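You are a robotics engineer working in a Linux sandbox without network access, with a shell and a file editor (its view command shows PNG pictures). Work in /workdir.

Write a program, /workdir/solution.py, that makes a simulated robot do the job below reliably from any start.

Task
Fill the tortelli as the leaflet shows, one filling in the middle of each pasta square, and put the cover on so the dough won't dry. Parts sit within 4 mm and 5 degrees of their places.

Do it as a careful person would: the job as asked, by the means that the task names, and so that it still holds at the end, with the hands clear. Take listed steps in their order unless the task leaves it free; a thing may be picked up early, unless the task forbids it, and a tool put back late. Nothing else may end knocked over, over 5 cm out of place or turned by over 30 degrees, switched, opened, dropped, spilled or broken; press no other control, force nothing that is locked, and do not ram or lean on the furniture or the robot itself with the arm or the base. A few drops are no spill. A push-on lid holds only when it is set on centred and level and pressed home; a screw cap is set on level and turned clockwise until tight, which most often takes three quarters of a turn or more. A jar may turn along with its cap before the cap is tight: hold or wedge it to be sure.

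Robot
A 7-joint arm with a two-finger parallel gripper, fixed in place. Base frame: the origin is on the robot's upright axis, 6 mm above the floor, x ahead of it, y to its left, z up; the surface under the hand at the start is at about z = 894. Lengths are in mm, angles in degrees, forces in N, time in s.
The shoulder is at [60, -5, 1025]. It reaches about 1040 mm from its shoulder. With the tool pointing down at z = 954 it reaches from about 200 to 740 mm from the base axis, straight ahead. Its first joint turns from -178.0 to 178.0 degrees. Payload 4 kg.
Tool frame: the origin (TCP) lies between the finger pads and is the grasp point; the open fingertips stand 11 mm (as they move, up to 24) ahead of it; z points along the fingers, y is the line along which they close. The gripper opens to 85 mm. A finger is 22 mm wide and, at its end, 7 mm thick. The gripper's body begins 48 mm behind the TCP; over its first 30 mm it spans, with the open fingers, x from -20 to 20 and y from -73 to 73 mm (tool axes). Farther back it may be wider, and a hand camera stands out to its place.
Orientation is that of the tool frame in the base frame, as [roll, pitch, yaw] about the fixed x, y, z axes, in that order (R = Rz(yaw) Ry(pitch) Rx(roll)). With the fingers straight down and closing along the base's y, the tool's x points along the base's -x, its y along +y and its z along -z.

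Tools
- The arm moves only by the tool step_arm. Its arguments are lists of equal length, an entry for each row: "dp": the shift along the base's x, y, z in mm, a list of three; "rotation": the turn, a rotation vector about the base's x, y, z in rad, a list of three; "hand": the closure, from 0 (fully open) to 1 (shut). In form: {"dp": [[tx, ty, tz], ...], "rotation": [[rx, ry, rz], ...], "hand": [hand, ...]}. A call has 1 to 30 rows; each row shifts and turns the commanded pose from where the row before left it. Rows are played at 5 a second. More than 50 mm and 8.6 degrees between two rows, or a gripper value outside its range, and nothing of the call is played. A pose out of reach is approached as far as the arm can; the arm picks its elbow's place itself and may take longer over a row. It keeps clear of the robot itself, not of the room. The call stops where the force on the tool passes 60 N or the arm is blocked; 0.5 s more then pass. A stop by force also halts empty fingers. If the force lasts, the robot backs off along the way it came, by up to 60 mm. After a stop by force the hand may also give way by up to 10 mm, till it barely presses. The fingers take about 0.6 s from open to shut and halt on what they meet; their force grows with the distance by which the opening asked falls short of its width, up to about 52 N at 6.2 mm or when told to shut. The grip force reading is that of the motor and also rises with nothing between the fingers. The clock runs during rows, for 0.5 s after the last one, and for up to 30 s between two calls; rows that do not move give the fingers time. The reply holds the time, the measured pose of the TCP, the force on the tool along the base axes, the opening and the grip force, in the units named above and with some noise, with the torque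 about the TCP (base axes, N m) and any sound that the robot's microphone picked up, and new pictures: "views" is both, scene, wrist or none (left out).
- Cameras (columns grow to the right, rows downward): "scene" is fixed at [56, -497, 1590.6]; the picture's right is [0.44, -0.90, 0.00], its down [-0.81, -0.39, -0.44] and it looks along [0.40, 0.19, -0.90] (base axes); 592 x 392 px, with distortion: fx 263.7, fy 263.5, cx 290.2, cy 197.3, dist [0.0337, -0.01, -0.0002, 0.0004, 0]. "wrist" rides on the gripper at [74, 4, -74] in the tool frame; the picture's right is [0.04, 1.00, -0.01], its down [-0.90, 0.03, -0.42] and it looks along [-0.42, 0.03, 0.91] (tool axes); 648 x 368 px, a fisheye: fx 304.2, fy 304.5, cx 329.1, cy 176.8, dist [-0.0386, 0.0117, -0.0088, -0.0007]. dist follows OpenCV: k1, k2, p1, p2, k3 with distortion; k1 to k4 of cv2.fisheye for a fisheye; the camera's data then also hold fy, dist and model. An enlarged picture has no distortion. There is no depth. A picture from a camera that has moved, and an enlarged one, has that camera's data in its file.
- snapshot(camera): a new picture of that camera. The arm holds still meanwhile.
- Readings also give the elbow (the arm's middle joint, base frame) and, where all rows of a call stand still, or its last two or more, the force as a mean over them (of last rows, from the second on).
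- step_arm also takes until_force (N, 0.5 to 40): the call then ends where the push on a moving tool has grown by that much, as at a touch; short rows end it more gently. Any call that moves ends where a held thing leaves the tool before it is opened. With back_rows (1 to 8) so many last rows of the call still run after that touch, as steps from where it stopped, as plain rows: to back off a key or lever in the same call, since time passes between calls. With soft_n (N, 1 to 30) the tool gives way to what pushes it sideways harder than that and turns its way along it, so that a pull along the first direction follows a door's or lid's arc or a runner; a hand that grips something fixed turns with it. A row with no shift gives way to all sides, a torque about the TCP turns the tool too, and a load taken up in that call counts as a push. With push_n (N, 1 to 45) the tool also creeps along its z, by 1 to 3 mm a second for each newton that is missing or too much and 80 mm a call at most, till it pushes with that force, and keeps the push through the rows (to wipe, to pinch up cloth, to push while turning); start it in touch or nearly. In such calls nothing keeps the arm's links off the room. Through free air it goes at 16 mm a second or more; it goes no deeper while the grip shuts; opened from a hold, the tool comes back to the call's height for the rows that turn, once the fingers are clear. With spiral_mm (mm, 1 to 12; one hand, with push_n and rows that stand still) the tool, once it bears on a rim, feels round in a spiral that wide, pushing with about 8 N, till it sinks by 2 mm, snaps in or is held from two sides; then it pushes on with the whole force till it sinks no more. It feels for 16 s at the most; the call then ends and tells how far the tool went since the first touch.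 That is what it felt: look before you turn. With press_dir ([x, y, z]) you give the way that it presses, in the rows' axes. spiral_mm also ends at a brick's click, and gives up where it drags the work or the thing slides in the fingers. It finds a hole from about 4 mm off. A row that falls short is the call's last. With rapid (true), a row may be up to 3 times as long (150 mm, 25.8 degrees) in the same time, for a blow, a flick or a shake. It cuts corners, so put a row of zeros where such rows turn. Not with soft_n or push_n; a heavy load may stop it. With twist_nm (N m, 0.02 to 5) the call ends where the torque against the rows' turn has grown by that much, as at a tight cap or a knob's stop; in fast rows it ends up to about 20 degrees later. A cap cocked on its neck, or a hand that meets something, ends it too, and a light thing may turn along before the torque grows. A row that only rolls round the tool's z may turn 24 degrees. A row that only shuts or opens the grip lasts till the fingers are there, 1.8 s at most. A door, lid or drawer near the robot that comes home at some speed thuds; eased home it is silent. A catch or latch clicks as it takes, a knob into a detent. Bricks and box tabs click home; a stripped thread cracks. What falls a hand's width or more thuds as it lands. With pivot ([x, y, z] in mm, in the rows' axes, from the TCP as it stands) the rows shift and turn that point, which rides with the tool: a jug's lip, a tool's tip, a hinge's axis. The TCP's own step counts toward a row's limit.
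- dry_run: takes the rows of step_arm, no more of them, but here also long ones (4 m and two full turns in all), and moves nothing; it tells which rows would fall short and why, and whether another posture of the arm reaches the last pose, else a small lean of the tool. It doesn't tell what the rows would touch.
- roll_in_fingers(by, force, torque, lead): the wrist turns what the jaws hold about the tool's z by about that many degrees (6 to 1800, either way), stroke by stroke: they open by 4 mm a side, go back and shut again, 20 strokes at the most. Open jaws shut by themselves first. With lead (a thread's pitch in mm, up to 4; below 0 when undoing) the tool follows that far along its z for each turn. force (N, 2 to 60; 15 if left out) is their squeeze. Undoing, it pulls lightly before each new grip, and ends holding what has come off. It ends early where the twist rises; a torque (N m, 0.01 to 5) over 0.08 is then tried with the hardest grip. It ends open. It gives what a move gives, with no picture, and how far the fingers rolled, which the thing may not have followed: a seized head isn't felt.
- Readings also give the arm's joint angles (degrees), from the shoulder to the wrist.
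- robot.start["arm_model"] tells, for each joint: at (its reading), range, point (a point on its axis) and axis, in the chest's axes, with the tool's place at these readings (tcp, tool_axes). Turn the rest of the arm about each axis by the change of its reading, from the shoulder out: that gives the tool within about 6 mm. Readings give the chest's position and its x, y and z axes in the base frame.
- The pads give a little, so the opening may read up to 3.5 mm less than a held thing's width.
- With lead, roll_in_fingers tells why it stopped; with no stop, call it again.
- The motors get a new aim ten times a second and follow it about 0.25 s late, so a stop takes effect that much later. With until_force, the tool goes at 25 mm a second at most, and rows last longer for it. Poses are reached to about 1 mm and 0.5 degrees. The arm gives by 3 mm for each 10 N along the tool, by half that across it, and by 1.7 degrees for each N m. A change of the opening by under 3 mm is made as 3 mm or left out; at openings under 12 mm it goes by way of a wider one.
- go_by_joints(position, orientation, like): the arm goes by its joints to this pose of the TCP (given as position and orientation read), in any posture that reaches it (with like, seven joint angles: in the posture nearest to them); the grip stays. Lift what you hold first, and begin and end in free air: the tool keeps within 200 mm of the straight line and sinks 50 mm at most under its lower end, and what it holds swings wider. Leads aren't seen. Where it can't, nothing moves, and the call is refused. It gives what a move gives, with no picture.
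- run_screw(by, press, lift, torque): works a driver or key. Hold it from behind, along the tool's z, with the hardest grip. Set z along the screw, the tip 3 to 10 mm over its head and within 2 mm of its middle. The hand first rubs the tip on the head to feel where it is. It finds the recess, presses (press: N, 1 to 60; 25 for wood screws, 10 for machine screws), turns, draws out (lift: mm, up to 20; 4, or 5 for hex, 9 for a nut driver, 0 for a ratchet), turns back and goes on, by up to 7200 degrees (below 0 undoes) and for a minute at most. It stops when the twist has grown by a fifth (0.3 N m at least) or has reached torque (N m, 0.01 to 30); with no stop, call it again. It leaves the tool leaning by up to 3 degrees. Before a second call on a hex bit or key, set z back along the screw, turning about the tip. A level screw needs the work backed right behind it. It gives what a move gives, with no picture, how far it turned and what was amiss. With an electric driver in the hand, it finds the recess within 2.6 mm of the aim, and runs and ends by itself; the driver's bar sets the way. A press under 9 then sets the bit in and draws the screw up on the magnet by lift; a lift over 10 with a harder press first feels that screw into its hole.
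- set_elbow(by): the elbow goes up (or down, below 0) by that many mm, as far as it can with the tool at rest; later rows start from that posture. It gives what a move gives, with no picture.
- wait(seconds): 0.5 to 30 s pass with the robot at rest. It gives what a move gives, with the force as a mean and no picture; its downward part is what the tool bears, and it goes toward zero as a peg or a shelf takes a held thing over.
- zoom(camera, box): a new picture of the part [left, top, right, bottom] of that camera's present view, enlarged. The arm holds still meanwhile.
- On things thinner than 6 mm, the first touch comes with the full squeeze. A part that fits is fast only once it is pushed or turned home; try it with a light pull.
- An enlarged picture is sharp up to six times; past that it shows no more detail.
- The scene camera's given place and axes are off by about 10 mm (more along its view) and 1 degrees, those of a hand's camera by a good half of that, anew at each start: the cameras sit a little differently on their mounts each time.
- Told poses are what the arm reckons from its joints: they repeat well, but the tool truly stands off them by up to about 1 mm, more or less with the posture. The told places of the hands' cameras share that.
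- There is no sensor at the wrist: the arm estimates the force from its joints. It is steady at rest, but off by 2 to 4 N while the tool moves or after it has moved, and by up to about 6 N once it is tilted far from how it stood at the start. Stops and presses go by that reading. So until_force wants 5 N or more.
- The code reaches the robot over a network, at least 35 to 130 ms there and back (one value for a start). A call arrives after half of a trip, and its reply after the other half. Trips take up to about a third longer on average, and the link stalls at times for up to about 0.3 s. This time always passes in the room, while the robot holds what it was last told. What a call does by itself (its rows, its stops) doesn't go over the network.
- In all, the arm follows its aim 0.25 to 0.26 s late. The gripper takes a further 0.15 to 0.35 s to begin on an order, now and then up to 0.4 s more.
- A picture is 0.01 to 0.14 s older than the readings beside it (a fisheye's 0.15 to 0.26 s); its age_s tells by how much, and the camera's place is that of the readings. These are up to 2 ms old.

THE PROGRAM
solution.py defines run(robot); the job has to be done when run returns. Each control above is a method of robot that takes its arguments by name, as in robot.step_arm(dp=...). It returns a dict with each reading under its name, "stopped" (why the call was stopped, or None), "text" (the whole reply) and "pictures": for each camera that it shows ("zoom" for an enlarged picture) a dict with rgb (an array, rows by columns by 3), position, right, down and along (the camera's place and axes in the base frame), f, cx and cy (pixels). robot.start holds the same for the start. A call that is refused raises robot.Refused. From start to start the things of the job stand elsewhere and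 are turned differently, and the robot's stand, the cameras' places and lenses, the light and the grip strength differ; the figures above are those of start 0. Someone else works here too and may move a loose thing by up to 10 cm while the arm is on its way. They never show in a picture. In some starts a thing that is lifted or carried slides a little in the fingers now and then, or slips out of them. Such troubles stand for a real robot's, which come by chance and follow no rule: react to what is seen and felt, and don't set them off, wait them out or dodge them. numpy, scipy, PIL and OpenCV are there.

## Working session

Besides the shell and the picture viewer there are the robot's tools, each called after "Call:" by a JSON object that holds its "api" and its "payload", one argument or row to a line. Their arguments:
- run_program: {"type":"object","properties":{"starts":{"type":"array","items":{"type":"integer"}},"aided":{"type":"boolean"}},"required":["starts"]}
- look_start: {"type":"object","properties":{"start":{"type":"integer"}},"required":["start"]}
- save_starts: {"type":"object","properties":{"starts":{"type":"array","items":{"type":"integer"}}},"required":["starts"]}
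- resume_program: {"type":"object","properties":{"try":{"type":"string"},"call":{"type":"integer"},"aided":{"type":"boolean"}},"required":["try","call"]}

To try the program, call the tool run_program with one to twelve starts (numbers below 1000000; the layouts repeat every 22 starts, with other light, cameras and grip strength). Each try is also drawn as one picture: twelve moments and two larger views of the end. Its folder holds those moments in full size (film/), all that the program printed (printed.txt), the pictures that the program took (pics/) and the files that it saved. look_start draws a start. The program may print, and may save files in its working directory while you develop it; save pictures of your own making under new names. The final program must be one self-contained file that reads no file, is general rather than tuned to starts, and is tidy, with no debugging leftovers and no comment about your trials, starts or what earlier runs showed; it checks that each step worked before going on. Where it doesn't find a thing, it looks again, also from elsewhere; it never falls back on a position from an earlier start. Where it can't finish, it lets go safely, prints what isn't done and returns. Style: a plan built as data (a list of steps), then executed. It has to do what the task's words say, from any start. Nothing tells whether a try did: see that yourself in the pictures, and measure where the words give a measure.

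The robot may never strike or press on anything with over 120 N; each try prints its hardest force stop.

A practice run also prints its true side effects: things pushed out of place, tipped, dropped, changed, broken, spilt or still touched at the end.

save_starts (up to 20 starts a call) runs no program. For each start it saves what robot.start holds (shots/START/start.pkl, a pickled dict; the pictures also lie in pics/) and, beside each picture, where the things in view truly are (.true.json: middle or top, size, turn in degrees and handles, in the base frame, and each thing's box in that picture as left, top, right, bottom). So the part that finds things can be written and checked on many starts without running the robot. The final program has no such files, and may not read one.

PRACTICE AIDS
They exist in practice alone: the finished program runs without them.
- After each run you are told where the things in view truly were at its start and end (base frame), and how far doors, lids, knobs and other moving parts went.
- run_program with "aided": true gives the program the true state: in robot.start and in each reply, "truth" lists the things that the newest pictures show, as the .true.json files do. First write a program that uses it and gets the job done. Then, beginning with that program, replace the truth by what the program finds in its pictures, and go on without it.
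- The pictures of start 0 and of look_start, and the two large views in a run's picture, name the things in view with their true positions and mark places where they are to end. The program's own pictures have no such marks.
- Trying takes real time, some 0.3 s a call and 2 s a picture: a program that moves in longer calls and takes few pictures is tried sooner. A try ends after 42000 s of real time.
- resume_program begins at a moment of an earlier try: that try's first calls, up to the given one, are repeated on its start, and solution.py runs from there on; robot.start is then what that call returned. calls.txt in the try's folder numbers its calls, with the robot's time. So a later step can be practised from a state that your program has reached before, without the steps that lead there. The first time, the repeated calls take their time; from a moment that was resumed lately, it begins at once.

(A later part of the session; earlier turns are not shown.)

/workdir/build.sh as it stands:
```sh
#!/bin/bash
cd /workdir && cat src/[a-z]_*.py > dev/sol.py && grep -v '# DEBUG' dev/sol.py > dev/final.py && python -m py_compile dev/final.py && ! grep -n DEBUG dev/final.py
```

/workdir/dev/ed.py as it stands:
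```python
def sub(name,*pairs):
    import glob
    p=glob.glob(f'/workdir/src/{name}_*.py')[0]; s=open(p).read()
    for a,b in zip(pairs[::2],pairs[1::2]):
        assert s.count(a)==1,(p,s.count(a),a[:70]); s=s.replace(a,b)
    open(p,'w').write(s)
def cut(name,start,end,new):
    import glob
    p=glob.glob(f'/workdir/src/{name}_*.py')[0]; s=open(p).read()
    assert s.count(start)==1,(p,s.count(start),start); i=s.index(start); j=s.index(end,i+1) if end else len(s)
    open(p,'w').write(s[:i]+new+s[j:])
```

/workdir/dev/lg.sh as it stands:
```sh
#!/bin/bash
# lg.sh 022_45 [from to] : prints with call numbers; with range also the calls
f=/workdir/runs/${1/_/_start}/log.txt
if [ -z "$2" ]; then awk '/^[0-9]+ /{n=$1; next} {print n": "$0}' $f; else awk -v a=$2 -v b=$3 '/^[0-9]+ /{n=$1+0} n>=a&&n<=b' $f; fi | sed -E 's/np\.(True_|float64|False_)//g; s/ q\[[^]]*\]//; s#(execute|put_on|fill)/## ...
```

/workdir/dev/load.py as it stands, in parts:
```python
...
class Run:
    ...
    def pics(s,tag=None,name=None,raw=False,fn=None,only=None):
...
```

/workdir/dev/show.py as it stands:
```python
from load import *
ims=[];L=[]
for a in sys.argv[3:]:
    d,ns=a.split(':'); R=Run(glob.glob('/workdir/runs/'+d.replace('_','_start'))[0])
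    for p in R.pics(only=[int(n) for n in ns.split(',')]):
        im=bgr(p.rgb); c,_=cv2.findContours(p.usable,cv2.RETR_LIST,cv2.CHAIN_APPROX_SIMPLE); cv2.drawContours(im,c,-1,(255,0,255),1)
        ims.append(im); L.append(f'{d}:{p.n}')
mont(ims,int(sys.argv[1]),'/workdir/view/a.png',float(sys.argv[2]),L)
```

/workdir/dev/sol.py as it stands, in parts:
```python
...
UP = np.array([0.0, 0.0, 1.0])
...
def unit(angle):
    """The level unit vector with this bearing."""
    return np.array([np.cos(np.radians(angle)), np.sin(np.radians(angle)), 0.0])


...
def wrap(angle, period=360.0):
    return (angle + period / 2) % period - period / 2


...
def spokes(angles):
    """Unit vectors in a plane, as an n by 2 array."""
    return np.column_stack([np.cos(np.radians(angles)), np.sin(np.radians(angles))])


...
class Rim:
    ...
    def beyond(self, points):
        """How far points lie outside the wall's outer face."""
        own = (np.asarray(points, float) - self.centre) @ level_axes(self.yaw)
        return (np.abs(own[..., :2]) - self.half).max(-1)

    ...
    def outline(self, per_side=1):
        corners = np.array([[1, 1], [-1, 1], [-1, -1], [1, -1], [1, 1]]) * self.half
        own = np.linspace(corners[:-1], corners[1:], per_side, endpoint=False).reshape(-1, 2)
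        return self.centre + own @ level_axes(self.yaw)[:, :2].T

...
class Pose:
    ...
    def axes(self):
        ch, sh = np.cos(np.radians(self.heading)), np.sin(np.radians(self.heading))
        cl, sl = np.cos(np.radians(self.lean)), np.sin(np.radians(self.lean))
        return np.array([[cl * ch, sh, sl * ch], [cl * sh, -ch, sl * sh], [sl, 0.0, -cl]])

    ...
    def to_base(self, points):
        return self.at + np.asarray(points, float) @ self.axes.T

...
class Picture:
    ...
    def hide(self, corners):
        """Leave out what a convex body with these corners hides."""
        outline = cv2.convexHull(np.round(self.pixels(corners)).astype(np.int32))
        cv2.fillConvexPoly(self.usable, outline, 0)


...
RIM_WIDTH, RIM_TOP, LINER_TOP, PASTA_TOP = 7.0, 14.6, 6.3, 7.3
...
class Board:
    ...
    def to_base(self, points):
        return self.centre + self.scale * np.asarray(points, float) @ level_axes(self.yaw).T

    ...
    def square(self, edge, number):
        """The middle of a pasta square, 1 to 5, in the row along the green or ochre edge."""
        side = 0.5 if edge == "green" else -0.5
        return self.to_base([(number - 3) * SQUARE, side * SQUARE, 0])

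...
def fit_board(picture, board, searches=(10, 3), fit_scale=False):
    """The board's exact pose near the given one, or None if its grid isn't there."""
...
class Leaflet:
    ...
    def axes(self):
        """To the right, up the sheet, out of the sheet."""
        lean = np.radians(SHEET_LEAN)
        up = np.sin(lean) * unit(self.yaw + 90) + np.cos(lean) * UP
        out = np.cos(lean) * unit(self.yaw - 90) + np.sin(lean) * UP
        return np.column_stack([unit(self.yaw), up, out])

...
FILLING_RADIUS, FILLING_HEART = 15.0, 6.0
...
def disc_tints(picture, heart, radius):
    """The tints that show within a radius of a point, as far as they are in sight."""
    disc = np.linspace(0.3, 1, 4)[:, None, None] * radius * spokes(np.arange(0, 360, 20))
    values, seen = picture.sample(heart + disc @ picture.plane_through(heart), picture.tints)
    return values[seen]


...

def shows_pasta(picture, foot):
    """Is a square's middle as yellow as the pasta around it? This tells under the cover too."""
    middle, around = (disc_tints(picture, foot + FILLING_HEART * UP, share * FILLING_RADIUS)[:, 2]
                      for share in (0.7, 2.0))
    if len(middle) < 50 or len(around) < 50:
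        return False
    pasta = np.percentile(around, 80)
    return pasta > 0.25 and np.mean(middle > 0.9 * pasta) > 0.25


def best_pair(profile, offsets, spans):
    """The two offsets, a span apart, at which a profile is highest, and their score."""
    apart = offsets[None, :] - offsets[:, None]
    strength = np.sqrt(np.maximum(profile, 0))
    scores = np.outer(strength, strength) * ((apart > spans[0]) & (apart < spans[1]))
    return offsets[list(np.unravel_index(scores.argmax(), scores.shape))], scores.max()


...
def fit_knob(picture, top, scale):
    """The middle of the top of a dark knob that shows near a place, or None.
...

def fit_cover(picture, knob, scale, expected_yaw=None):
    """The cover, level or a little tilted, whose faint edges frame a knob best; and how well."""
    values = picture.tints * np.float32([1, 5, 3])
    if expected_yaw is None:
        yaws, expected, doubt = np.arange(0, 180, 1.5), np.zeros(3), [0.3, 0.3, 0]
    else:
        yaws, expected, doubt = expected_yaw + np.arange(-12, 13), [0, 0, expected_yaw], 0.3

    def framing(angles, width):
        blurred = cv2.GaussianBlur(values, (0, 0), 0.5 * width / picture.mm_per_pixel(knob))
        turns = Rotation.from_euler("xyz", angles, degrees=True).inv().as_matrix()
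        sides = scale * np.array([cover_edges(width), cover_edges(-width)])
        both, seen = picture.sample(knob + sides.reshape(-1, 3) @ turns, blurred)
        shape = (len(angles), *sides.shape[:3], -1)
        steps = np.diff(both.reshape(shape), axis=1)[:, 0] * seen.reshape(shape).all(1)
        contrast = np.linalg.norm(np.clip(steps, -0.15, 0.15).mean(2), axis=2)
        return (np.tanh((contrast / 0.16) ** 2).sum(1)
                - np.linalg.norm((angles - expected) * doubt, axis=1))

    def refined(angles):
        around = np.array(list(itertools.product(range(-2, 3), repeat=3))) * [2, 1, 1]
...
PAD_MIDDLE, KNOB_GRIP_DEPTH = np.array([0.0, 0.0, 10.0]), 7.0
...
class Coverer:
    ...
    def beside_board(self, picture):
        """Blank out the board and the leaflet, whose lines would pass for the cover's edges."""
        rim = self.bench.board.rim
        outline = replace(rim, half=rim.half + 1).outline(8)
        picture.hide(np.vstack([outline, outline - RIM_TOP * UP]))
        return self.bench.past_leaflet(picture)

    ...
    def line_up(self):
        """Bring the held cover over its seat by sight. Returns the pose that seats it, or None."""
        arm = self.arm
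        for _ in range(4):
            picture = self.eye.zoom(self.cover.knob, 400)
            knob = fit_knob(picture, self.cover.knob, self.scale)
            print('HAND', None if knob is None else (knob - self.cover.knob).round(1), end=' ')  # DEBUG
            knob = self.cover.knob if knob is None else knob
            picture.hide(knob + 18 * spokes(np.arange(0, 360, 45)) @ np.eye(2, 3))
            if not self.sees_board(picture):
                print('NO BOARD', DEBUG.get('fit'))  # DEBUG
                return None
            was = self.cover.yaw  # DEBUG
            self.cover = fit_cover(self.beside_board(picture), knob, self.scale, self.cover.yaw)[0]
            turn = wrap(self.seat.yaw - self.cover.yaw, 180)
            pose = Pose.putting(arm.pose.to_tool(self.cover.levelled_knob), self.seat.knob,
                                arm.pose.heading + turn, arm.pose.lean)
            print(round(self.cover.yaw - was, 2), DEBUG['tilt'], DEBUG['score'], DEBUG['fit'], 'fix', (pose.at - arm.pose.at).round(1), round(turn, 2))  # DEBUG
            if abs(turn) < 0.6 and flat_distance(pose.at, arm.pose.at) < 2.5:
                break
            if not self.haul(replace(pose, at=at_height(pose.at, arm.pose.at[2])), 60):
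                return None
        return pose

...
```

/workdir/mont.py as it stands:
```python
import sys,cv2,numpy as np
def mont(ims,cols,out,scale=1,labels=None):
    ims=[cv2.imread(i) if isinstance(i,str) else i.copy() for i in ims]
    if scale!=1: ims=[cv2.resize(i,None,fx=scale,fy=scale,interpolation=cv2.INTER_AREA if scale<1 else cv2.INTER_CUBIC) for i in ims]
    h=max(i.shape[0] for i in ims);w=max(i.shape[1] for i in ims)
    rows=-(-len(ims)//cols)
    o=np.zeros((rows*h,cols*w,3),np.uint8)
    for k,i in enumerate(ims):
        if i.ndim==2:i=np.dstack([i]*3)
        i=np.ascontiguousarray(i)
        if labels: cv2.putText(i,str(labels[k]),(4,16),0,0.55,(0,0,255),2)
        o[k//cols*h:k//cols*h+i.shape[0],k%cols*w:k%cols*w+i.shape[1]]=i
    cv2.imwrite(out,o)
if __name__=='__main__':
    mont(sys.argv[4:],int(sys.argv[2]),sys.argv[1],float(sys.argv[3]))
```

View /workdir/view/a.png

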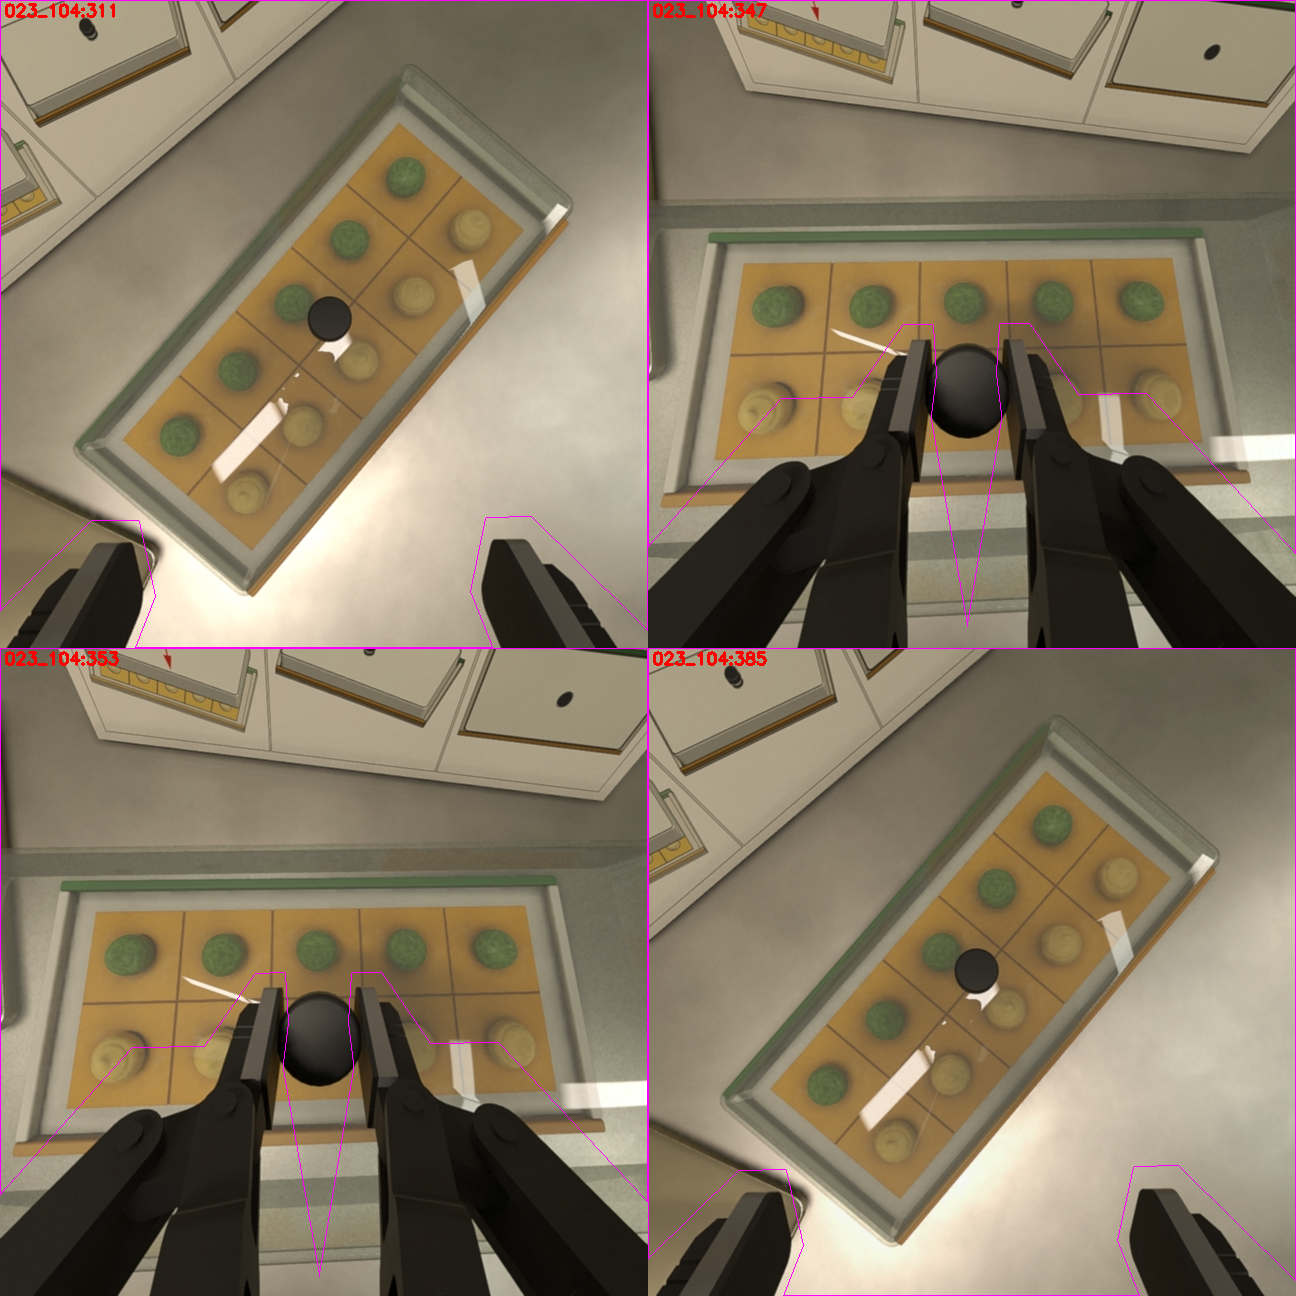

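```bash
cd /workdir/dev && cat > /tmp/t1.py <<'EOF'
from load import *
for d in sorted(glob.glob('/workdir/runs/023_*')):
    R=Run(d)
    for p in R.pics(fn='lost_under_cover'):
        b=fit_board(p,R.board) or R.board
        out=[]
        for edge in ('green','ochre'):
            for n in range(1,6):
                foot=b.square(edge,n)
                middle, around = (disc_tints(p, foot + FILLING_HEART * UP, share * FILLING_RADIUS) for share in (0.7, 2.0))
                pasta=np.percentile(around[:,2],80)
                out.append(f"{np.mean(middle[:,2]>0.9*pasta):.2f}/{np.median(middle[:,2])/pasta:.2f}/{np.median(middle[:,1])-np.percentile(around[:,1],80):.2f}")
        print(d[-8:],p.n,round(pasta,2),' '.join(out))
EOF
PYTHONPATH=. python /tmp/t1.py
```

```text
Traceback (most recent call last):
  File "/tmp/t1.py", line 1, in <module>
    from load import *
  File "/workdir/dev/load.py", line 2, in <module>
    import sol,pickle,json,glob,types,time
  File "/workdir/dev/sol.py", line 12, in <module>
    import cv2
ModuleNotFoundError: No module named 'cv2'
```

```bash
cd /workdir/dev && PYTHONPATH=.:$PYTHONPATH python /tmp/t1.py
```

```text
start100 243 0.49 0.00/0.25/-0.35 0.00/0.25/-0.34 0.00/0.26/-0.34 0.00/0.26/-0.34 0.00/0.24/-0.35 0.00/0.64/-0.10 0.00/-0.06/-0.13 0.00/0.66/-0.09 0.00/0.64/-0.10 0.00/0.65/-0.10
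start101 241 0.53 0.00/0.48/-0.10 0.00/0.53/-0.08 0.00/0.50/-0.08 0.00/0.53/-0.08 0.00/0.50/-0.08 0.00/0.23/-0.34 0.00/0.27/-0.33 0.00/0.21/-0.29 0.00/0.24/-0.30 0.00/0.22/-0.31
start102 230 0.44 0.00/0.21/-0.31 0.00/0.25/-0.31 0.00/0.23/-0.27 0.00/0.26/-0.32 0.00/0.23/-0.33 0.00/0.58/-0.10 0.00/0.58/-0.10 0.00/0.51/-0.11 0.00/0.57/-0.11 0.00/0.54/-0.11
start103 257 0.52 0.00/0.25/-0.34 0.00/0.21/-0.31 0.00/0.23/-0.29 0.00/0.25/-0.32 0.00/0.23/-0.34 0.00/0.73/-0.09 0.00/0.70/-0.08 0.00/0.69/-0.09 0.00/0.68/-0.09 0.00/0.62/-0.09
start104 311 0.48 0.00/0.37/-0.34 0.00/0.35/-0.32 0.00/0.36/-0.33 0.00/0.38/-0.35 0.00/0.35/-0.37 0.43/0.90/-0.08 0.38/0.89/-0.08 0.00/0.84/-0.09 0.00/0.76/-0.09 0.00/0.77/-0.09
start104 385 0.48 0.00/0.36/-0.34 0.00/0.34/-0.31 0.00/0.36/-0.33 0.00/0.38/-0.35 0.00/0.35/-0.37 0.24/0.88/-0.08 0.24/0.87/-0.08 0.01/0.85/-0.09 0.00/0.75/-0.09 0.00/0.76/-0.10
start105 232 0.34 0.00/0.65/-0.10 0.00/0.65/-0.10 0.00/0.64/-0.09 0.00/0.73/-0.09 0.00/0.56/-0.09 0.00/0.26/-0.33 0.00/0.28/-0.33 0.00/0.21/-0.29 0.00/0.25/-0.29 0.00/0.26/-0.30
_start45 264 0.52 0.00/0.20/-0.28 0.00/0.01/-0.20 0.00/0.20/-0.28 0.00/0.22/-0.30 0.00/0.20/-0.30 0.00/0.64/-0.08 0.00/0.63/-0.08 0.00/0.60/-0.08 0.00/0.59/-0.09 0.00/0.56/-0.09
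_start47 237 0.51 0.00/0.64/-0.11 0.00/0.64/-0.11 0.00/0.60/-0.11 0.00/0.60/-0.12 0.00/0.58/-0.13 0.00/0.19/-0.33 0.00/0.20/-0.32 0.00/0.22/-0.31 0.00/0.19/-0.33 0.00/0.21/-0.35
```

```bash
cd /workdir/dev && cat > /tmp/t2.py <<'EOF'
from load import *
for d in sorted(glob.glob('/workdir/runs/02*_*'))+sorted(glob.glob('/workdir/runs/019_*')):
    try: R=Run(d)
    except Exception as e: continue
    for p in R.pics(fn='line_up'):
        t=[x for x in (p.truth or []) if 'cover' in x['name']]
        if not t: print(d[-12:],p.n,'no truth'); continue
        t=t[0]
        b=R.board
        knob0=p.pose.to_base(PAD_MIDDLE)+KNOB_GRIP_DEPTH*UP
        knob=fit_knob(p,knob0,b.scale)
        if knob is None: knob=knob0
        p.hide(knob + 18 * spokes(np.arange(0, 360, 45)) @ np.eye(2, 3))
        b=fit_board(p,b) or b
        rim=b.rim; outline = replace(rim, half=rim.half + 1).outline(8)
        p.hide(np.vstack([outline, outline - RIM_TOP * UP])); p.hide(R.leaflet.sheet)
        c,s=fit_cover(p,knob,b.scale,b.yaw)
        up=Rotation.from_euler('xyz',[*c.tilt,c.yaw],degrees=True).apply(UP)
        h=p.pose.heading
        print(d[-12:],p.n,'rel %4.0f lean %2.0f  pitch %5.1f roll %5.1f  yaw-board %5.2f score %4.1f'%(wrap(c.yaw-h,180),p.pose.lean,np.degrees(up@unit(h)),np.degrees(up@unit(h+90)),wrap(c.yaw-b.yaw,180),s), t.get('size'), t.get('turn'), round(b.yaw,1))
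EOF
PYTHONPATH=.:$PYTHONPATH python /tmp/t2.py
```

```text
/022_start44 235 rel   67 lean 28  pitch  -1.2 roll  -1.0  yaw-board  0.10 score  4.1 [371.0, 163.0, 69.0] None -125.6
/022_start45 378 rel   30 lean 28  pitch   0.1 roll  -0.1  yaw-board  0.13 score 10.1 [355.0, 156.0, 66.0] None 2.1
/022_start45 463 rel   30 lean 28  pitch   0.2 roll   0.5  yaw-board  0.67 score  8.7 [355.0, 156.0, 66.0] None 1.5
/022_start45 611 rel   30 lean 28  pitch   0.0 roll   0.0  yaw-board  0.18 score  9.5 [355.0, 156.0, 66.0] None 2.1
/022_start45 693 rel   30 lean 28  pitch   0.1 roll   0.4  yaw-board  0.74 score  9.1 [355.0, 156.0, 66.0] None 2.1
/022_start45 695 rel   30 lean 28  pitch  -0.0 roll   0.2  yaw-board -0.40 score  8.9 [355.0, 156.0, 66.0] None 2.1
/022_start45 778 rel   30 lean 28  pitch  -0.1 roll   0.1  yaw-board  0.32 score  9.7 [355.0, 156.0, 66.0] None 2.1
/022_start45 857 rel   30 lean 28  pitch   0.2 roll  -0.1  yaw-board  0.37 score 10.2 [355.0, 156.0, 66.0] None 2.1
/022_start45 941 rel   29 lean 28  pitch   0.1 roll   0.1  yaw-board  0.23 score  9.9 [355.0, 156.0, 66.0] None 2.1
/022_start45 1024 rel   30 lean 28  pitch  -0.0 roll  -0.5  yaw-board  0.20 score 10.1 [355.0, 156.0, 66.0] None 2.1
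/022_start45 1101 rel   16 lean 28  pitch   0.2 roll   0.1  yaw-board  0.07 score 10.4 [355.0, 156.0, 66.0] None 2.1
/022_start45 1154 rel   16 lean 28  pitch   0.3 roll  -0.1  yaw-board -0.02 score 10.2 [355.0, 156.0, 66.0] None 2.1
/022_start45 1204 rel   16 lean 28  pitch   0.4 roll   0.4  yaw-board -0.02 score  9.9 [355.0, 156.0, 66.0] None 2.1
/022_start45 1254 rel   16 lean 28  pitch   0.2 roll   0.1  yaw-board  0.05 score 10.0 [355.0, 156.0, 66.0] None 2.1
/022_start45 1308 rel   17 lean 28  pitch   0.3 roll  -0.1  yaw-board  0.38 score  9.9 [355.0, 156.0, 66.0] None 2.1
/022_start45 1358 rel   16 lean 28  pitch   0.0 roll   0.0  yaw-board -0.08 score 10.3 [355.0, 156.0, 66.0] None 2.1
/022_start47 474 rel   34 lean 32  pitch  -0.4 roll   0.1  yaw-board  0.34 score  9.2 [357.0, 157.0, 66.0] None -69.2
/022_start47 491 rel  -29 lean 28  pitch   0.2 roll  -1.0  yaw-board -0.06 score 11.0 [357.0, 157.0, 66.0] None -69.1
/022_start47 508 rel  -30 lean 29  pitch   0.4 roll  -0.4  yaw-board -0.43 score 11.6 [357.0, 157.0, 66.0] None -69.1
/022_start47 525 rel  -30 lean 28  pitch   0.4 roll  -0.6  yaw-board -0.59 score 11.5 [357.0, 157.0, 66.0] None -69.2
/022_start47 582 rel   34 lean 32  pitch  -0.4 roll   0.3  yaw-board  0.08 score  9.5 [357.0, 157.0, 66.0] None -69.2
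/022_start47 649 rel   35 lean 32  pitch  -0.6 roll  -0.1  yaw-board  0.22 score  9.9 [357.0, 157.0, 66.0] None -69.2
/022_start47 667 rel  -30 lean 28  pitch   0.6 roll  -0.5  yaw-board -0.31 score 12.0 [357.0, 157.0, 66.0] None -69.4
/022_start47 725 rel   32 lean 32  pitch  -0.7 roll  -0.2  yaw-board -0.30 score  9.5 [357.0, 157.0, 66.0] None -69.3
/022_start51 222 rel   40 lean 32  pitch  -0.0 roll   0.2  yaw-board  0.08 score  7.1 [370.0, 163.0, 68.0] None 152.2
023_start100 233 rel   69 lean 32  pitch  -0.3 roll  -0.3  yaw-board -0.08 score 10.4 [364.0, 160.0, 67.0] None -91.7
023_start101 231 rel   23 lean 28  pitch   0.2 roll   0.4  yaw-board  0.60 score  6.8 [347.0, 153.0, 64.0] None 139.0
023_start102 220 rel   33 lean 28  pitch   0.4 roll   0.3  yaw-board  0.17 score 10.4 [357.0, 157.0, 66.0] None 13.5
023_start103 246 rel   13 lean 36  pitch  -0.1 roll  -0.0  yaw-board -0.55 score  8.1 [372.0, 164.0, 69.0] None -79.7
023_start104 300 rel  -89 lean 36  pitch   0.5 roll   0.3  yaw-board -0.25 score  8.6 [360.0, 158.0, 67.0] None -79.6
023_start104 347 rel  -90 lean 36  pitch   0.1 roll   1.7  yaw-board -0.47 score  7.9 [360.0, 158.0, 67.0] None -79.5
023_start104 349 rel   90 lean 36  pitch  -0.2 roll   2.7  yaw-board -0.94 score  7.5 [360.0, 158.0, 67.0] None -79.6
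023_start104 351 rel  -89 lean 36  pitch   0.0 roll   0.0  yaw-board  1.14 score  6.7 [360.0, 158.0, 67.0] None -79.6
023_start104 353 rel  -90 lean 36  pitch  -0.2 roll   2.4  yaw-board -0.67 score  9.0 [360.0, 158.0, 67.0] None -79.5
023_start104 372 rel  -40 lean 29  pitch  -0.5 roll  -0.1  yaw-board  0.73 score 11.9 [360.0, 158.0, 67.0] None -79.5
023_start104 374 rel  -40 lean 29  pitch  -0.8 roll  -0.3  yaw-board -0.07 score 10.0 [360.0, 158.0, 67.0] None -79.5
023_start105 222 rel   61 lean 28  pitch  -1.2 roll  -0.1  yaw-board  0.31 score  6.2 [340.0, 150.0, 63.0] None -124.8
/023_start45 252 rel   30 lean 28  pitch   0.0 roll   0.4  yaw-board  0.60 score  8.5 [355.0, 156.0, 66.0] None 2.2
/023_start45 254 rel   30 lean 28  pitch   0.3 roll   0.1  yaw-board -0.57 score  8.7 [355.0, 156.0, 66.0] None 2.2
/023_start47 226 rel   34 lean 33  pitch  -0.8 roll   0.2  yaw-board  0.35 score  9.9 [357.0, 157.0, 66.0] None -69.4
```

```bash
cd /workdir/dev && cat > /tmp/e2.py <<'EOF'
from ed import *
sub('f', '''def fit_cover(picture, knob, scale, expected_yaw=None):
    """The cover, level or a little tilted, whose faint edges frame a knob best; and how well."""
''', '''def fit_cover(picture, knob, scale, expected_yaw=None, jaws=(0, 0, 0)):
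    """The cover, level or a little tilted, whose faint edges frame a knob best; and how well.

    A held cover hardly tilts towards either of the jaws, which close along the given line.
    """
''',
'''                - np.linalg.norm((angles - expected) * doubt, axis=1))
''', '''                - np.linalg.norm((angles - expected) * doubt, axis=1)
                - np.degrees(turns[:, 2] @ jaws) ** 2)
''')
sub('j', '''            self.cover = fit_cover(self.beside_board(picture), knob, self.scale, self.cover.yaw)[0]
''', '''            self.cover, _ = fit_cover(self.beside_board(picture), knob, self.scale, self.cover.yaw,
                                      arm.axes[:, 1])
''')
cut('e', 'def shows_pasta', 'def best_pair', '''def shows_pasta(picture, foot):
    """Has a square's middle the colour of the pasta around it? This tells under the cover too."""
    heart = foot + FILLING_HEART * UP
    middle, around = (disc_tints(picture, heart, share * FILLING_RADIUS) for share in (0.7, 2.0))
    if len(middle) < 50 or len(around) < 50:
        return False
    _, red, yellow = np.percentile(around, 80, axis=0)
    alike = (middle[:, 1] > red - 0.04) & (middle[:, 2] > 0.85 * yellow)
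    return yellow > 0.25 and alike.mean() > 0.3


''')
EOF
PYTHONPATH=.:$PYTHONPATH python /tmp/e2.py; cd ..; ./build.sh; cd dev; sed -i 's/c,s=fit_cover(p,knob,b.scale,b.yaw)/c,s=fit_cover(p,knob,b.scale,b.yaw,p.tool[:,1])/' /tmp/t2.py; PYTHONPATH=.:$PYTHONPATH python /tmp/t2.py | cut -c1-90 | (head -1; tail -18); ls ../runs | cut -c1-3 | uniq -c | tr '\n' ' '
```

```text
/022_start44 235 rel   67 lean 28  pitch  -1.1 roll  -0.7  yaw-board -0.03 score  9.5 [371
      1 003       2 004       2 005       1 006      11 007       2 008       3 009      12 010       1 011       2 012       4 013       1 014       5 015       1 016       1 017       3 018       1 019       1 020       3 021       4 022       8 023 
```

```bash
cd /workdir/dev && PYTHONPATH=.:$PYTHONPATH python /tmp/t2.py | cut -c1-90 | tail -17; cat > /tmp/t3.py <<'EOF'
from load import *
for d in sorted(glob.glob('/workdir/runs/01[1-9]_*')+glob.glob('/workdir/runs/02*')):
    try: R=Run(d); R.board
    except Exception as e: continue
    for p in R.pics(fn='lost_under_cover')+R.pics(fn='is_seated')[1:2]:
        b=fit_board(p,R.board) or R.board
        nf=sum(1 for t in (p.truth or []) if ('spinach' in t['name'] or 'chickpea' in t['name']) and b.rim.beyond(np.array(t.get('middle',t.get('top'))))<0)
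        print(d[-12:],p.n,nf,''.join('P' if shows_pasta(p,b.square(e,n)) else '.' for e in ('green','ochre') for n in range(1,6)))
EOF
PYTHONPATH=.:$PYTHONPATH python /tmp/t3.py
```

```text
/022_start47 725 rel   32 lean 32  pitch  -0.7 roll  -0.2  yaw-board -0.30 score 13.5 [357
/022_start51 222 rel   40 lean 32  pitch   0.1 roll   0.0  yaw-board  0.12 score 11.4 [370
023_start100 233 rel   69 lean 32  pitch  -0.3 roll  -0.3  yaw-board -0.08 score 16.1 [364
023_start101 231 rel   22 lean 28  pitch   0.1 roll   0.0  yaw-board  0.30 score 10.9 [347
023_start102 220 rel   33 lean 28  pitch   0.4 roll   0.3  yaw-board  0.17 score 15.0 [357
023_start103 246 rel   13 lean 36  pitch  -0.1 roll  -0.0  yaw-board -0.55 score 12.8 [372
023_start104 300 rel  -89 lean 36  pitch   0.3 roll  -0.1  yaw-board -0.32 score 15.4 [360
023_start104 347 rel  -89 lean 36  pitch  -0.0 roll   0.4  yaw-board  0.05 score 14.9 [360
023_start104 349 rel  -89 lean 36  pitch  -0.2 roll   0.3  yaw-board -0.04 score 15.1 [360
023_start104 351 rel  -89 lean 36  pitch  -0.1 roll  -0.0  yaw-board  1.34 score 13.8 [360
023_start104 353 rel  -89 lean 36  pitch  -0.3 roll   0.4  yaw-board  0.10 score 16.6 [360
023_start104 372 rel  -40 lean 29  pitch  -0.5 roll  -0.1  yaw-board  0.61 score 16.3 [360
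023_start104 374 rel  -40 lean 29  pitch  -0.9 roll  -0.2  yaw-board -0.13 score 14.3 [360
023_start105 222 rel   61 lean 28  pitch  -1.3 roll  -0.1  yaw-board  0.27 score 11.8 [340
/023_start45 252 rel   30 lean 28  pitch   0.0 roll   0.4  yaw-board  0.60 score 13.1 [355
/023_start45 254 rel   30 lean 28  pitch   0.3 roll   0.1  yaw-board -0.55 score 13.3 [355
/023_start47 226 rel   34 lean 33  pitch  -0.7 roll   0.0  yaw-board  0.24 score 13.6 [357
/013_start34 201 0 ..........
/013_start44 322 0 ....P.....
/013_start45 641 0 .P...PPPPP
/013_start51 251 0 ..........
/022_start44 244 0 ..........
/022_start45 470 0 ..........
/022_start47 483 0 ....P.....
/022_start51 230 0 ..........
023_start100 243 0 ..........
023_start100 241 0 ..........
023_start101 241 0 ..........
023_start101 239 0 ..........
023_start102 230 0 ..........
023_start102 228 0 ..........
023_start103 257 0 ..........
023_start103 255 0 ..........
023_start104 311 0 ..........
023_start104 385 0 ..........
023_start104 309 0 ..........
023_start105 232 0 ..........
023_start105 230 0 ..........
/023_start45 264 0 ..........
/023_start45 262 0 ..........
/023_start47 237 0 ..........
/023_start47 235 0 ..........
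```

```bash
cd /workdir && W=150 dev/lg.sh 023_45 | grep -v 'GRIP ' | head -50; echo; W=150 dev/lg.sh 023_100 | grep -v 'GRIP ' | head -50; grep -n "left the tool" runs/023_start105/log.txt | cut -c1-250
```

```text
17: CAL [ 1.9 -5.1 -9.4] [ 0.04 -0.4  -0.63] Board(centre=array([ 582.12240716, -128.04921197,  906.55108045]), yaw=(2.266324800422884), scale=(0.9671
28: GRASP spinach green 5 [709.2 219.4 903.5] 0 5 0 5
43: PLACED [0.1 0.  0. ]
43: GRASP spinach green 4 [632.3 171.2 903.5] 0 0 0 0
58: PLACED [ 0.4 -0.   0. ]
58: GRASP spinach green 3 [717.  152.3 903.5] -50 30 0 17
70: LOST 0.1
72: GRASP spinach green 3 [467.3 149.5 903.5] 0 0 0 0
87: PLACED [ 1.1 -0.8  0. ]
87: GRASP spinach green 2 [473.8 227.5 903.5] 65 30 0 22
92: GRASP spinach green 2 [718.6 150.1 903.5] -45 30 0 29
106: LOST 0.0
108: GRASP spinach green 2 [718.4 149.1 903.5] 0 0 0 4
125: PLACED [ 0.8 -0.   0. ]
125: GRASP spinach green 1 [468.9 236.1 899.5] 0 0 0 3
129: GRASP spinach green 1 [474.2 221.8 903.5] 65 0 0 12
145: PLACED [-0.4  0.1  0. ]
145: GRASP chickpea ochre 5 [582.7 159.9 903.5] 0 0 0 0
163: PLACED [0.7 0.3 0. ]
163: GRASP chickpea ochre 4 [636.9 239.4 903.5] -95 0 0 10
178: PLACED [-0.3  0.2  0. ]
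178: GRASP chickpea ochre 3 [546.2 186.5 903.5] 0 0 0 0
193: PLACED [-1.1  0.7  0. ]
193: GRASP chickpea ochre 2 [515.8 161.5 903.5] 0 0 0 0
197: GRASP chickpea ochre 2 [519.  152.4 903.5] 0 0 0 0
212: PLACED [-1.4  0.5  0. ]
212: GRASP chickpea ochre 1 [571.4 234.9 903.5] 70 0 0 12
227: PLACED [-0.4  0.4  0. ]
231: MISFILLED []
242: COVER [ 694.4 -452.7  965.5] 4.3 [-0.1  0.7] 19.0
244: COVER [ 695.1 -452.   965.5] 4.6 [0.  0.1] 32.0
244: KNOB 10 28 -2
246: HOVER [ 0.2 -0.1  0. ]
252: HAND [ 0.1 -0.1  0.5] 0.2 [-0.3  0.2] 8.5 (102, 102, 102, , (0.0)) fix [  1.    2.3 -56.5] -0.63
254: HAND [-0.  -0.2 -0.2] -0.2 [-0.   0.3] 8.8 (103, 103, 103, , (0.0)) fix [  0.3  -0.2 -56.4] 0.57
256: DOWN [ 0.4 -0.7  0.2] -0.03
260: SIGHT 40 [ 1.  -1.4 -0.4] (164, 149, 179, , (0.08))
262: SIGHT 5 [ 0.7 -0.3 -0.8] (182, 159, 189, , (0.05))
262: SEAT [ 0.9 -0.9 -0.2]
266: Done: the tortelli are filled and covered.

17: CAL [ 5.9  1.2 -6.3] [-0.56  0.3   0.27] Board(centre=array([ 647.82056543, -135.53509324,  906.17064446]), yaw=(-91.80824191883023), scale=(0.987
28: GRASP spinach green 5 [609.  218.8 903. ] 40 0 0 4
43: PLACED [0.9 0.1 0. ]
43: GRASP spinach green 4 [621.  186.6 903. ] 0 0 0 0
47: GRASP spinach green 4 [621.6 178.  903. ] 0 0 0 0
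62: PLACED [-0.2  0.5  0. ]
62: GRASP spinach green 3 [552.  217.2 903. ] -35 0 0 4
75: PLACED [-0.5  0.9  0. ]
75: GRASP spinach green 2 [685.8 285.8 903. ] 80 25 0 19
93: PLACED [ 0.8 -1.   0. ]
93: GRASP spinach green 1 [486.6 203.7 903. ] 0 0 -10 55
103: GRASP spinach green 1 [487.6 204.2 903. ] 20 15 -16 69
107: GRASP spinach green 1 [492.  195.6 903. ] -5 0 0 13
120: PLACED [-0.1 -2.2  0. ]
120: GRASP spinach green 1 [685.   -3.9 906.2] 45 0 0 13
122: GRASP chickpea ochre 5 [716.9 222.4 903. ] 0 5 0 5
137: PLACED [ 0.5 -0.9  0. ]
137: GRASP chickpea ochre 4 [662.  214.1 903. ] 0 0 0 0
152: PLACED [-0.4 -0.2  0. ]
152: GRASP chickpea ochre 3 [645.9 257.9 903. ] -65 0 0 6
167: PLACED [ 0.  -0.7  0. ]
167: GRASP chickpea ochre 2 [576.4 173.6 903. ] 0 0 0 0
171: GRASP chickpea ochre 2 [577.1 167.5 903. ] 0 0 0 0
188: PLACED [-1.1 -0.4  0. ]
188: GRASP chickpea ochre 1 [527.4 158.2 903. ] 0 0 0 0
207: PLACED [-1.5  0.3  0. ]
211: MISFILLED []
222: COVER [ 735.9 -475.5  966.4] 9.2 [0.3 0.1] 14.2
224: COVER [ 737.5 -475.3  966.4] 9.2 [-0.1  0.2] 21.0
224: KNOB -25 32 79
226: HOVER [-0.9 -0.1  0. ]
233: HAND [-0.3  0.2  0.1] -0.3 [-0.2 -0.2] 10.4 (103, 90, 103, , (0.02)) fix [ -0.5   0.  -56. ] 0.13
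235: DOWN [-0.4  0.4  0.1] -0.09
239: SIGHT 40 [-0.8  0.4  0.5] (166, 166, 178, , (0.03))
241: SIGHT 5 [-0.1  0.3  0.5] (180, 178, 189, , (0.03))
241: SEAT [-0.4  0.4 -0.6]
245: Done: the tortelli are filled and covered.
169:137 fill/set_down/feel/play t193.7 p[695.3,175.1,933.9] q[14,56,-4,38,3,86,-1] F[1.4,0.3,-1.1] g27.2 stopped in row 4: the held thing left the tool; the commanded pose is 
```

```bash
cd /workdir && W=170 dev/lg.sh 023_45 59 72; W=170 dev/lg.sh 023_45 87 108; cd dev; cat tr.py; python show.py 3 0.7 023_45:60,70,72,89,92,106
```

```text
59 approach/travel/move t83.3 p[710.4,158.5,977.8] F[0.2,-1.4,-0.3] g36.8 
60 approach/look_at/look
61 pick/straddle/move t84.8 p[708.9,157.7,949.8] F[1.8,-1.6,1.3] g36.8 
62 pick/straddle/feel t86.2 p[710.3,157.8,932.7] F[-0.5,-2.3,0.4] g36.8 
63 pick/grip/set_opening t87.3 p[710.6,157.9,933.2] F[-0.6,-2.8,0.8] g29.0 
GRIP 0.8 -0.3 0.7
64 pick/grip/set_opening t88.3 p[710.2,157.7,932.6] F[0.0,-1.4,2.0] g33.9 
65 pick/grip/set_opening t89.7 p[710.0,158.0,933.1] F[0.1,-1.2,2.8] g28.0 
GRIP 1.9 -0.2 1.0
66 pick/grip/set_opening t90.9 p[709.7,157.8,932.6] F[0.2,-2.6,0.2] g33.9 
67 pick/grip/set_opening t92.0 p[709.8,158.2,933.4] F[-0.4,-1.6,0.2] g27.3 
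GRIP 2.9 0.1 1.3
68 pick/rise/move t93.4 p[709.7,158.4,977.8] F[1.1,-1.7,-0.2] g27.3 
69 carry/travel/move t96.0 p[570.7,-94.2,981.9] F[0.3,-2.1,1.5] g27.3 
70 carry/still_holds/look
LOST 0.1
71 view/travel/move t97.9 p[499.6,-100.0,1101.5] F[-0.8,0.5,1.2] g36.8 
72 survey/zoom
GRASP spinach green 3 [467.3 149.5 903.5] 0 0 0 0
87 look_at/look
PLACED [ 1.1 -0.8  0. ]
GRASP spinach green 2 [473.8 227.5 903.5] 65 30 0 22
88 approach/travel/move t120.4 p[474.3,218.2,977.7] F[-0.7,-1.7,0.7] g36.4 
89 approach/look_at/look
90 survey/view/travel/raise_elbow t122.7 p[474.8,217.5,977.4] F[0.2,-1.2,-0.5] g36.4 
91 view/travel/move t125.7 p[512.8,135.4,1107.9] F[0.5,0.2,-0.9] g36.4 
92 approach/look_around/survey/zoom
GRASP spinach green 2 [718.6 150.1 903.5] -45 30 0 29
93 approach/travel/move t128.8 p[710.9,155.5,976.3] F[-0.6,-2.1,1.6] g36.4 
94 approach/look_at/look
95 pick/straddle/move t130.3 p[711.1,154.6,951.1] F[1.0,-1.8,1.4] g36.4 
96 pick/straddle/feel t131.7 p[711.1,155.1,932.2] F[1.0,-2.4,2.6] g36.4 
97 pick/grip/set_opening t132.7 p[711.2,155.1,932.3] F[1.0,-2.6,2.7] g29.7 
GRIP 0.8 0.4 0.3
98 pick/grip/set_opening t133.8 p[711.2,155.1,932.2] F[1.0,-2.8,2.6] g34.3 
99 pick/grip/set_opening t135.0 p[711.2,155.1,932.3] F[1.2,-2.6,2.5] g29.7 
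GRIP 1.2 0.8 0.4
100 pick/grip/set_opening t136.2 p[711.2,155.1,932.2] F[1.0,-2.4,2.7] g34.3 
101 pick/grip/set_opening t137.3 p[711.2,155.1,932.4] F[1.1,-2.6,2.8] g28.7 
GRIP 1.2 -0.2 0.7
102 pick/grip/set_opening t138.5 p[711.2,155.1,932.4] F[1.0,-2.6,2.6] g34.6 
103 pick/grip/set_opening t139.5 p[711.5,155.1,932.9] F[0.8,-2.5,3.5] g28.3 
GRIP 2.2 0.4 3.3
104 pick/rise/move t140.9 p[710.9,155.3,977.2] F[0.5,-1.9,0.0] g27.6 
105 carry/still_holds/look
106 carry/still_holds/look
LOST 0.0
107 view/travel/move t143.2 p[614.6,113.3,1086.8] F[2.1,-1.9,0.3] g36.4 
108 survey/zoom
GRASP spinach green 2 [718.4 149.1 903.5] 0 0 0 4
from load import *
R=Run(glob.glob('/workdir/runs/'+sys.argv[1].replace('_','_start'))[0]); a,b=int(sys.argv[2]),int(sys.argv[3])
T=[t for t in R.start['truth'] if 'board' in t['name']][0]
print('table err',round(R.board.table-T['foot_top_z'][0],1),'scale',round(R.board.scale,3),T['size'],[(t['name'][:9],t['size'],t['foot_top_z']) for t in R.start['truth'] if 'tray' in t['name']]+[(t['size'],t['foot_top_z']) for t in R.start['truth'] if 'frozen' in t['name']][::5])
for n,c in enumerate(R.calls,1):
    r=c['reply']
    if 'position' in r: pos=r['position']
    if a<=n<=b and r.get('pictures') and r.get('truth'):
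        print(n,np.round(pos),[(t['name'][-12:-5],*t['centre'],t['yaw'],t['tilt']) for t in r['truth'] if any(w in t['name'] for w in sys.argv[4:]) or 'frozen' in t['name'] and flat_distance(t['centre'],pos)<30])
```

View /workdir/view/a.png

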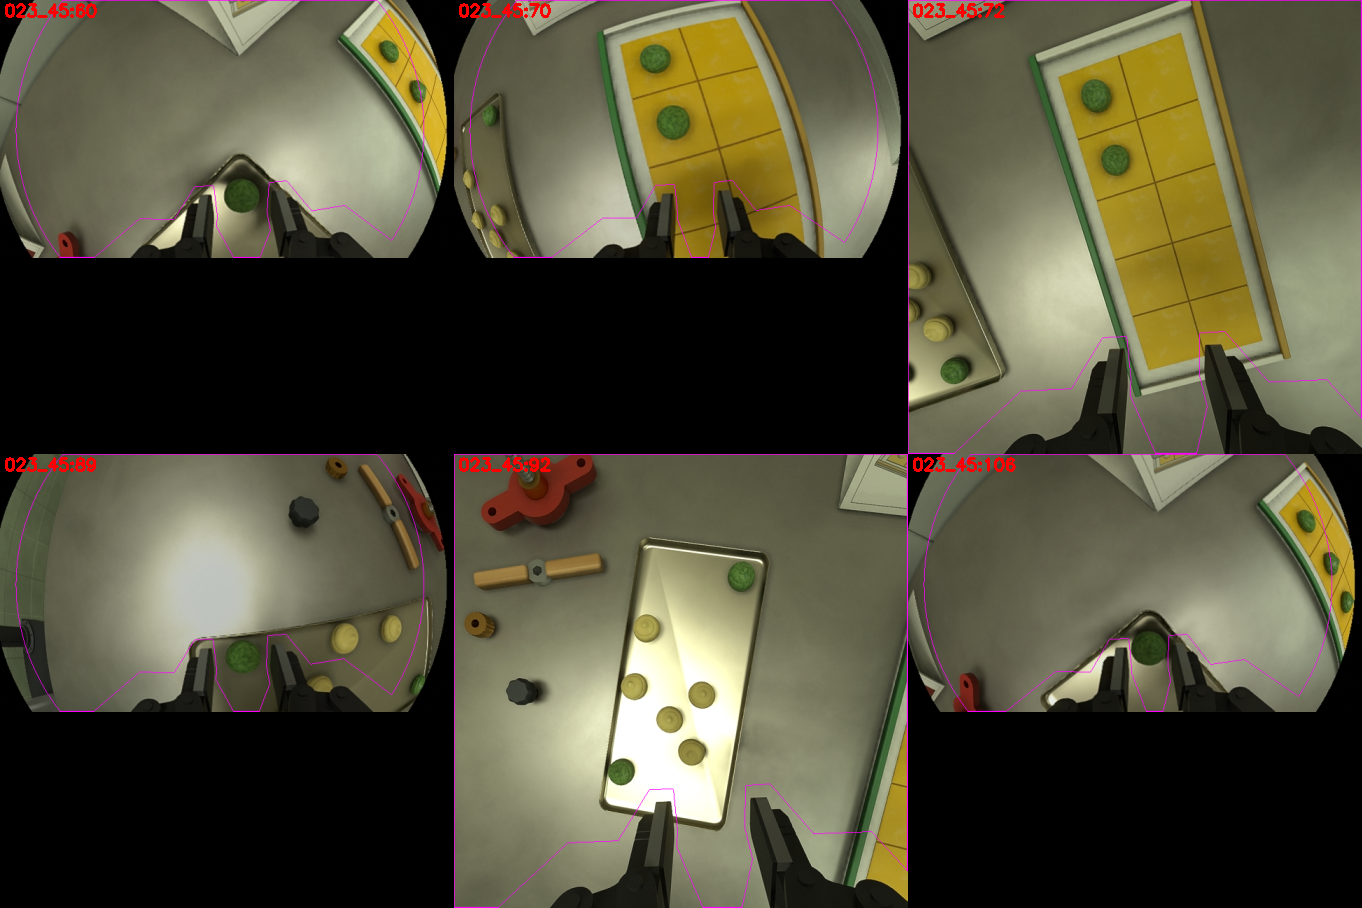

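```bash
cd /workdir && cat > dev/grips.py <<'EOF'
import glob,re,sys
rows=[]
for d in sorted(sum((glob.glob(f'/workdir/runs/{a}_*') for a in sys.argv[2:]),[])):
    cur=None
    for l in open(d+'/log.txt'):
        if l.startswith('GRASP'):
            t=l.split(']')[1].split(); cur=dict(run=d[-12:],lean=int(t[1]),slide=int(t[2]),cost=t[3],kind=l.split()[1],g=[],end='-',z=l.split(']')[0].split()[-1]); rows.append(cur)
        elif cur and l.startswith('GRIP'): cur['g'].append(tuple(map(float,l.split()[1:4])))
        elif cur and l.startswith(('PLACED','LOST','NO GRIP')): cur['end']=l.strip()
for r in rows:
    if r['lean']>=int(sys.argv[1]) and r['g']:
        a,b,f=r['g'][-1]; print(r['run'],r['kind'][:4],'lean',r['lean'],'cost',r['cost'],'n',len(r['g']),'narrow %.1f f %.1f'%(a-b,f),r['end'])
import collections
print(collections.Counter((r['lean'],r['end'][:4]) for r in rows))
EOF
python dev/grips.py 10 022 023; cd dev; python tr.py 023_45 59 108 tray | cut -c1-220
```

```text
/022_start44 chic lean 15 cost 8 n 1 narrow 0.6 f 1.2 PLACED [ 0.1 -0.5  0. ]
/022_start44 chic lean 40 cost 40 n 1 narrow 3.4 f 2.0 PLACED [-1.2 -0.4  0. ]
/022_start47 chic lean 20 cost 8 n 1 narrow 1.2 f 2.6 -
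/022_start47 chic lean 20 cost 8 n 1 narrow 1.2 f 1.6 -
/022_start47 chic lean 10 cost 4 n 1 narrow 0.7 f 1.2 PLACED [-0.3 -0.6  0. ]
/022_start47 spin lean 15 cost 8 n 1 narrow 0.5 f 1.3 PLACED [ 0.8 -0.8  0. ]
/022_start51 chic lean 35 cost 29 n 1 narrow 1.6 f 1.2 PLACED [-0.1 -0.5  0. ]
023_start100 spin lean 25 cost 19 n 3 narrow 0.7 f 2.1 PLACED [ 0.8 -1.   0. ]
023_start101 chic lean 10 cost 10 n 3 narrow 1.5 f 2.8 PLACED [0.6 0.1 0. ]
023_start101 chic lean 30 cost 33 n 5 narrow 1.3 f 2.8 PLACED [0.3 0.1 0. ]
023_start102 chic lean 20 cost 18 n 4 narrow 1.7 f 3.0 PLACED [ 0.3 -1.   0. ]
023_start103 spin lean 25 cost 12 n 2 narrow 0.9 f 1.7 PLACED [-0.8  0.9  0. ]
023_start103 spin lean 15 cost 13 n 2 narrow 0.6 f 1.7 PLACED [0.1 0.7 0. ]
023_start103 spin lean 10 cost 4 n 1 narrow 0.6 f 1.5 PLACED [ 0.1 -0.1  0. ]
023_start103 chic lean 20 cost 9 n 1 narrow 0.6 f 1.6 PLACED [-1.2  0.1  0. ]
023_start103 chic lean 10 cost 4 n 3 narrow 0.9 f 2.2 PLACED [-0.3  1.1  0. ]
023_start104 spin lean 15 cost 6 n 4 narrow 0.5 f 1.6 PLACED [ 0.9 -2.1  0. ]
023_start104 spin lean 15 cost 38 n 2 narrow 0.5 f 1.5 PLACED [-0.8  0.   0. ]
023_start104 chic lean 10 cost 4 n 4 narrow 0.5 f 2.2 PLACED [ 0.3 -1.2  0. ]
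023_start105 chic lean 15 cost 6 n 1 narrow 0.5 f 1.5 PLACED [-0.4 -0.1  0. ]
023_start105 spin lean 10 cost 4 n 2 narrow 0.5 f 2.8 PLACED [-0.2  1.2  0. ]
/023_start45 spin lean 30 cost 17 n 3 narrow 2.8 f 1.3 LOST 0.1
/023_start45 spin lean 30 cost 29 n 4 narrow 1.8 f 3.3 LOST 0.0
/023_start47 chic lean 20 cost 8 n 2 narrow 0.8 f 1.5 PLACED [-0.1  0.1  0. ]
/023_start47 chic lean 10 cost 4 n 2 narrow 1.7 f 1.5 PLACED [0.3 0.5 0. ]
/023_start47 spin lean 15 cost 8 n 2 narrow 0.8 f 1.5 PLACED [-0.  -0.6  0. ]
Counter({(0, 'PLAC'): 88, (0, '-'): 29, (5, 'PLAC'): 11, (15, 'PLAC'): 7, (10, 'PLAC'): 7, (0, 'NO G'): 5, (20, 'PLAC'): 3, (0, 'LOST'): 2, (20, '-'): 2, (25, 'PLAC'): 2, (30, 'LOST'): 2, (40, 'PLAC'): 1, (35, 'PLAC'): 1, (15, '-'): 1, (30, 'PLAC'): 1, (30, '-'): 1})
table err 0.5 scale 0.967 [374.0, 175.0, 14.0] [('filling t', [145.0, 308.0, 12.0], [899.0, 911.0]), ([30.0, 30.0, 22.0], [903.0, 925.0]), ([30.0, 30.0, 22.0], [903.0, 925.0])]
60 [710. 158. 978.] [('nach fi', 717.0, 153.0, 914.0, 83.0, 0), ('filling', 589.0, 182.0, 905.0, -84.0, 0)]
70 [571. -94. 982.] [('filling', 589.0, 182.0, 905.0, -84.0, 0)]
72 [ 500. -100. 1102.] [('filling', 589.0, 182.0, 905.0, -84.0, 0)]
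74 [466. 150. 974.] [('nach fi', 468.0, 149.0, 914.0, 72.0, 0), ('filling', 589.0, 182.0, 905.0, -84.0, 0)]
82 [581. -95. 978.] [('nach fi', 580.0, -95.0, 962.0, 41.0, 0), ('filling', 589.0, 182.0, 905.0, -84.0, 0)]
87 [581. -96. 979.] [('nach fi', 582.0, -96.0, 917.0, 40.0, 0), ('filling', 589.0, 182.0, 905.0, -84.0, 0)]
89 [474. 218. 978.] [('nach fi', 477.0, 222.0, 914.0, -142.0, 0), ('filling', 589.0, 182.0, 905.0, -84.0, 0)]
92 [ 513.  135. 1108.] [('kpea fi', 520.0, 152.0, 914.0, -57.0, 0), ('filling', 589.0, 182.0, 905.0, -84.0, 0)]
94 [711. 156. 976.] [('nach fi', 719.0, 151.0, 914.0, 84.0, 0), ('filling', 589.0, 182.0, 905.0, -84.0, 0)]
105 [711. 155. 977.] [('nach fi', 719.0, 150.0, 914.0, 83.0, 0), ('filling', 589.0, 182.0, 905.0, -84.0, 0)]
106 [711. 155. 977.] [('nach fi', 719.0, 150.0, 914.0, 83.0, 0), ('filling', 589.0, 182.0, 905.0, -84.0, 0)]
108 [ 615.  113. 1087.] [('filling', 589.0, 182.0, 905.0, -84.0, 0)]
```

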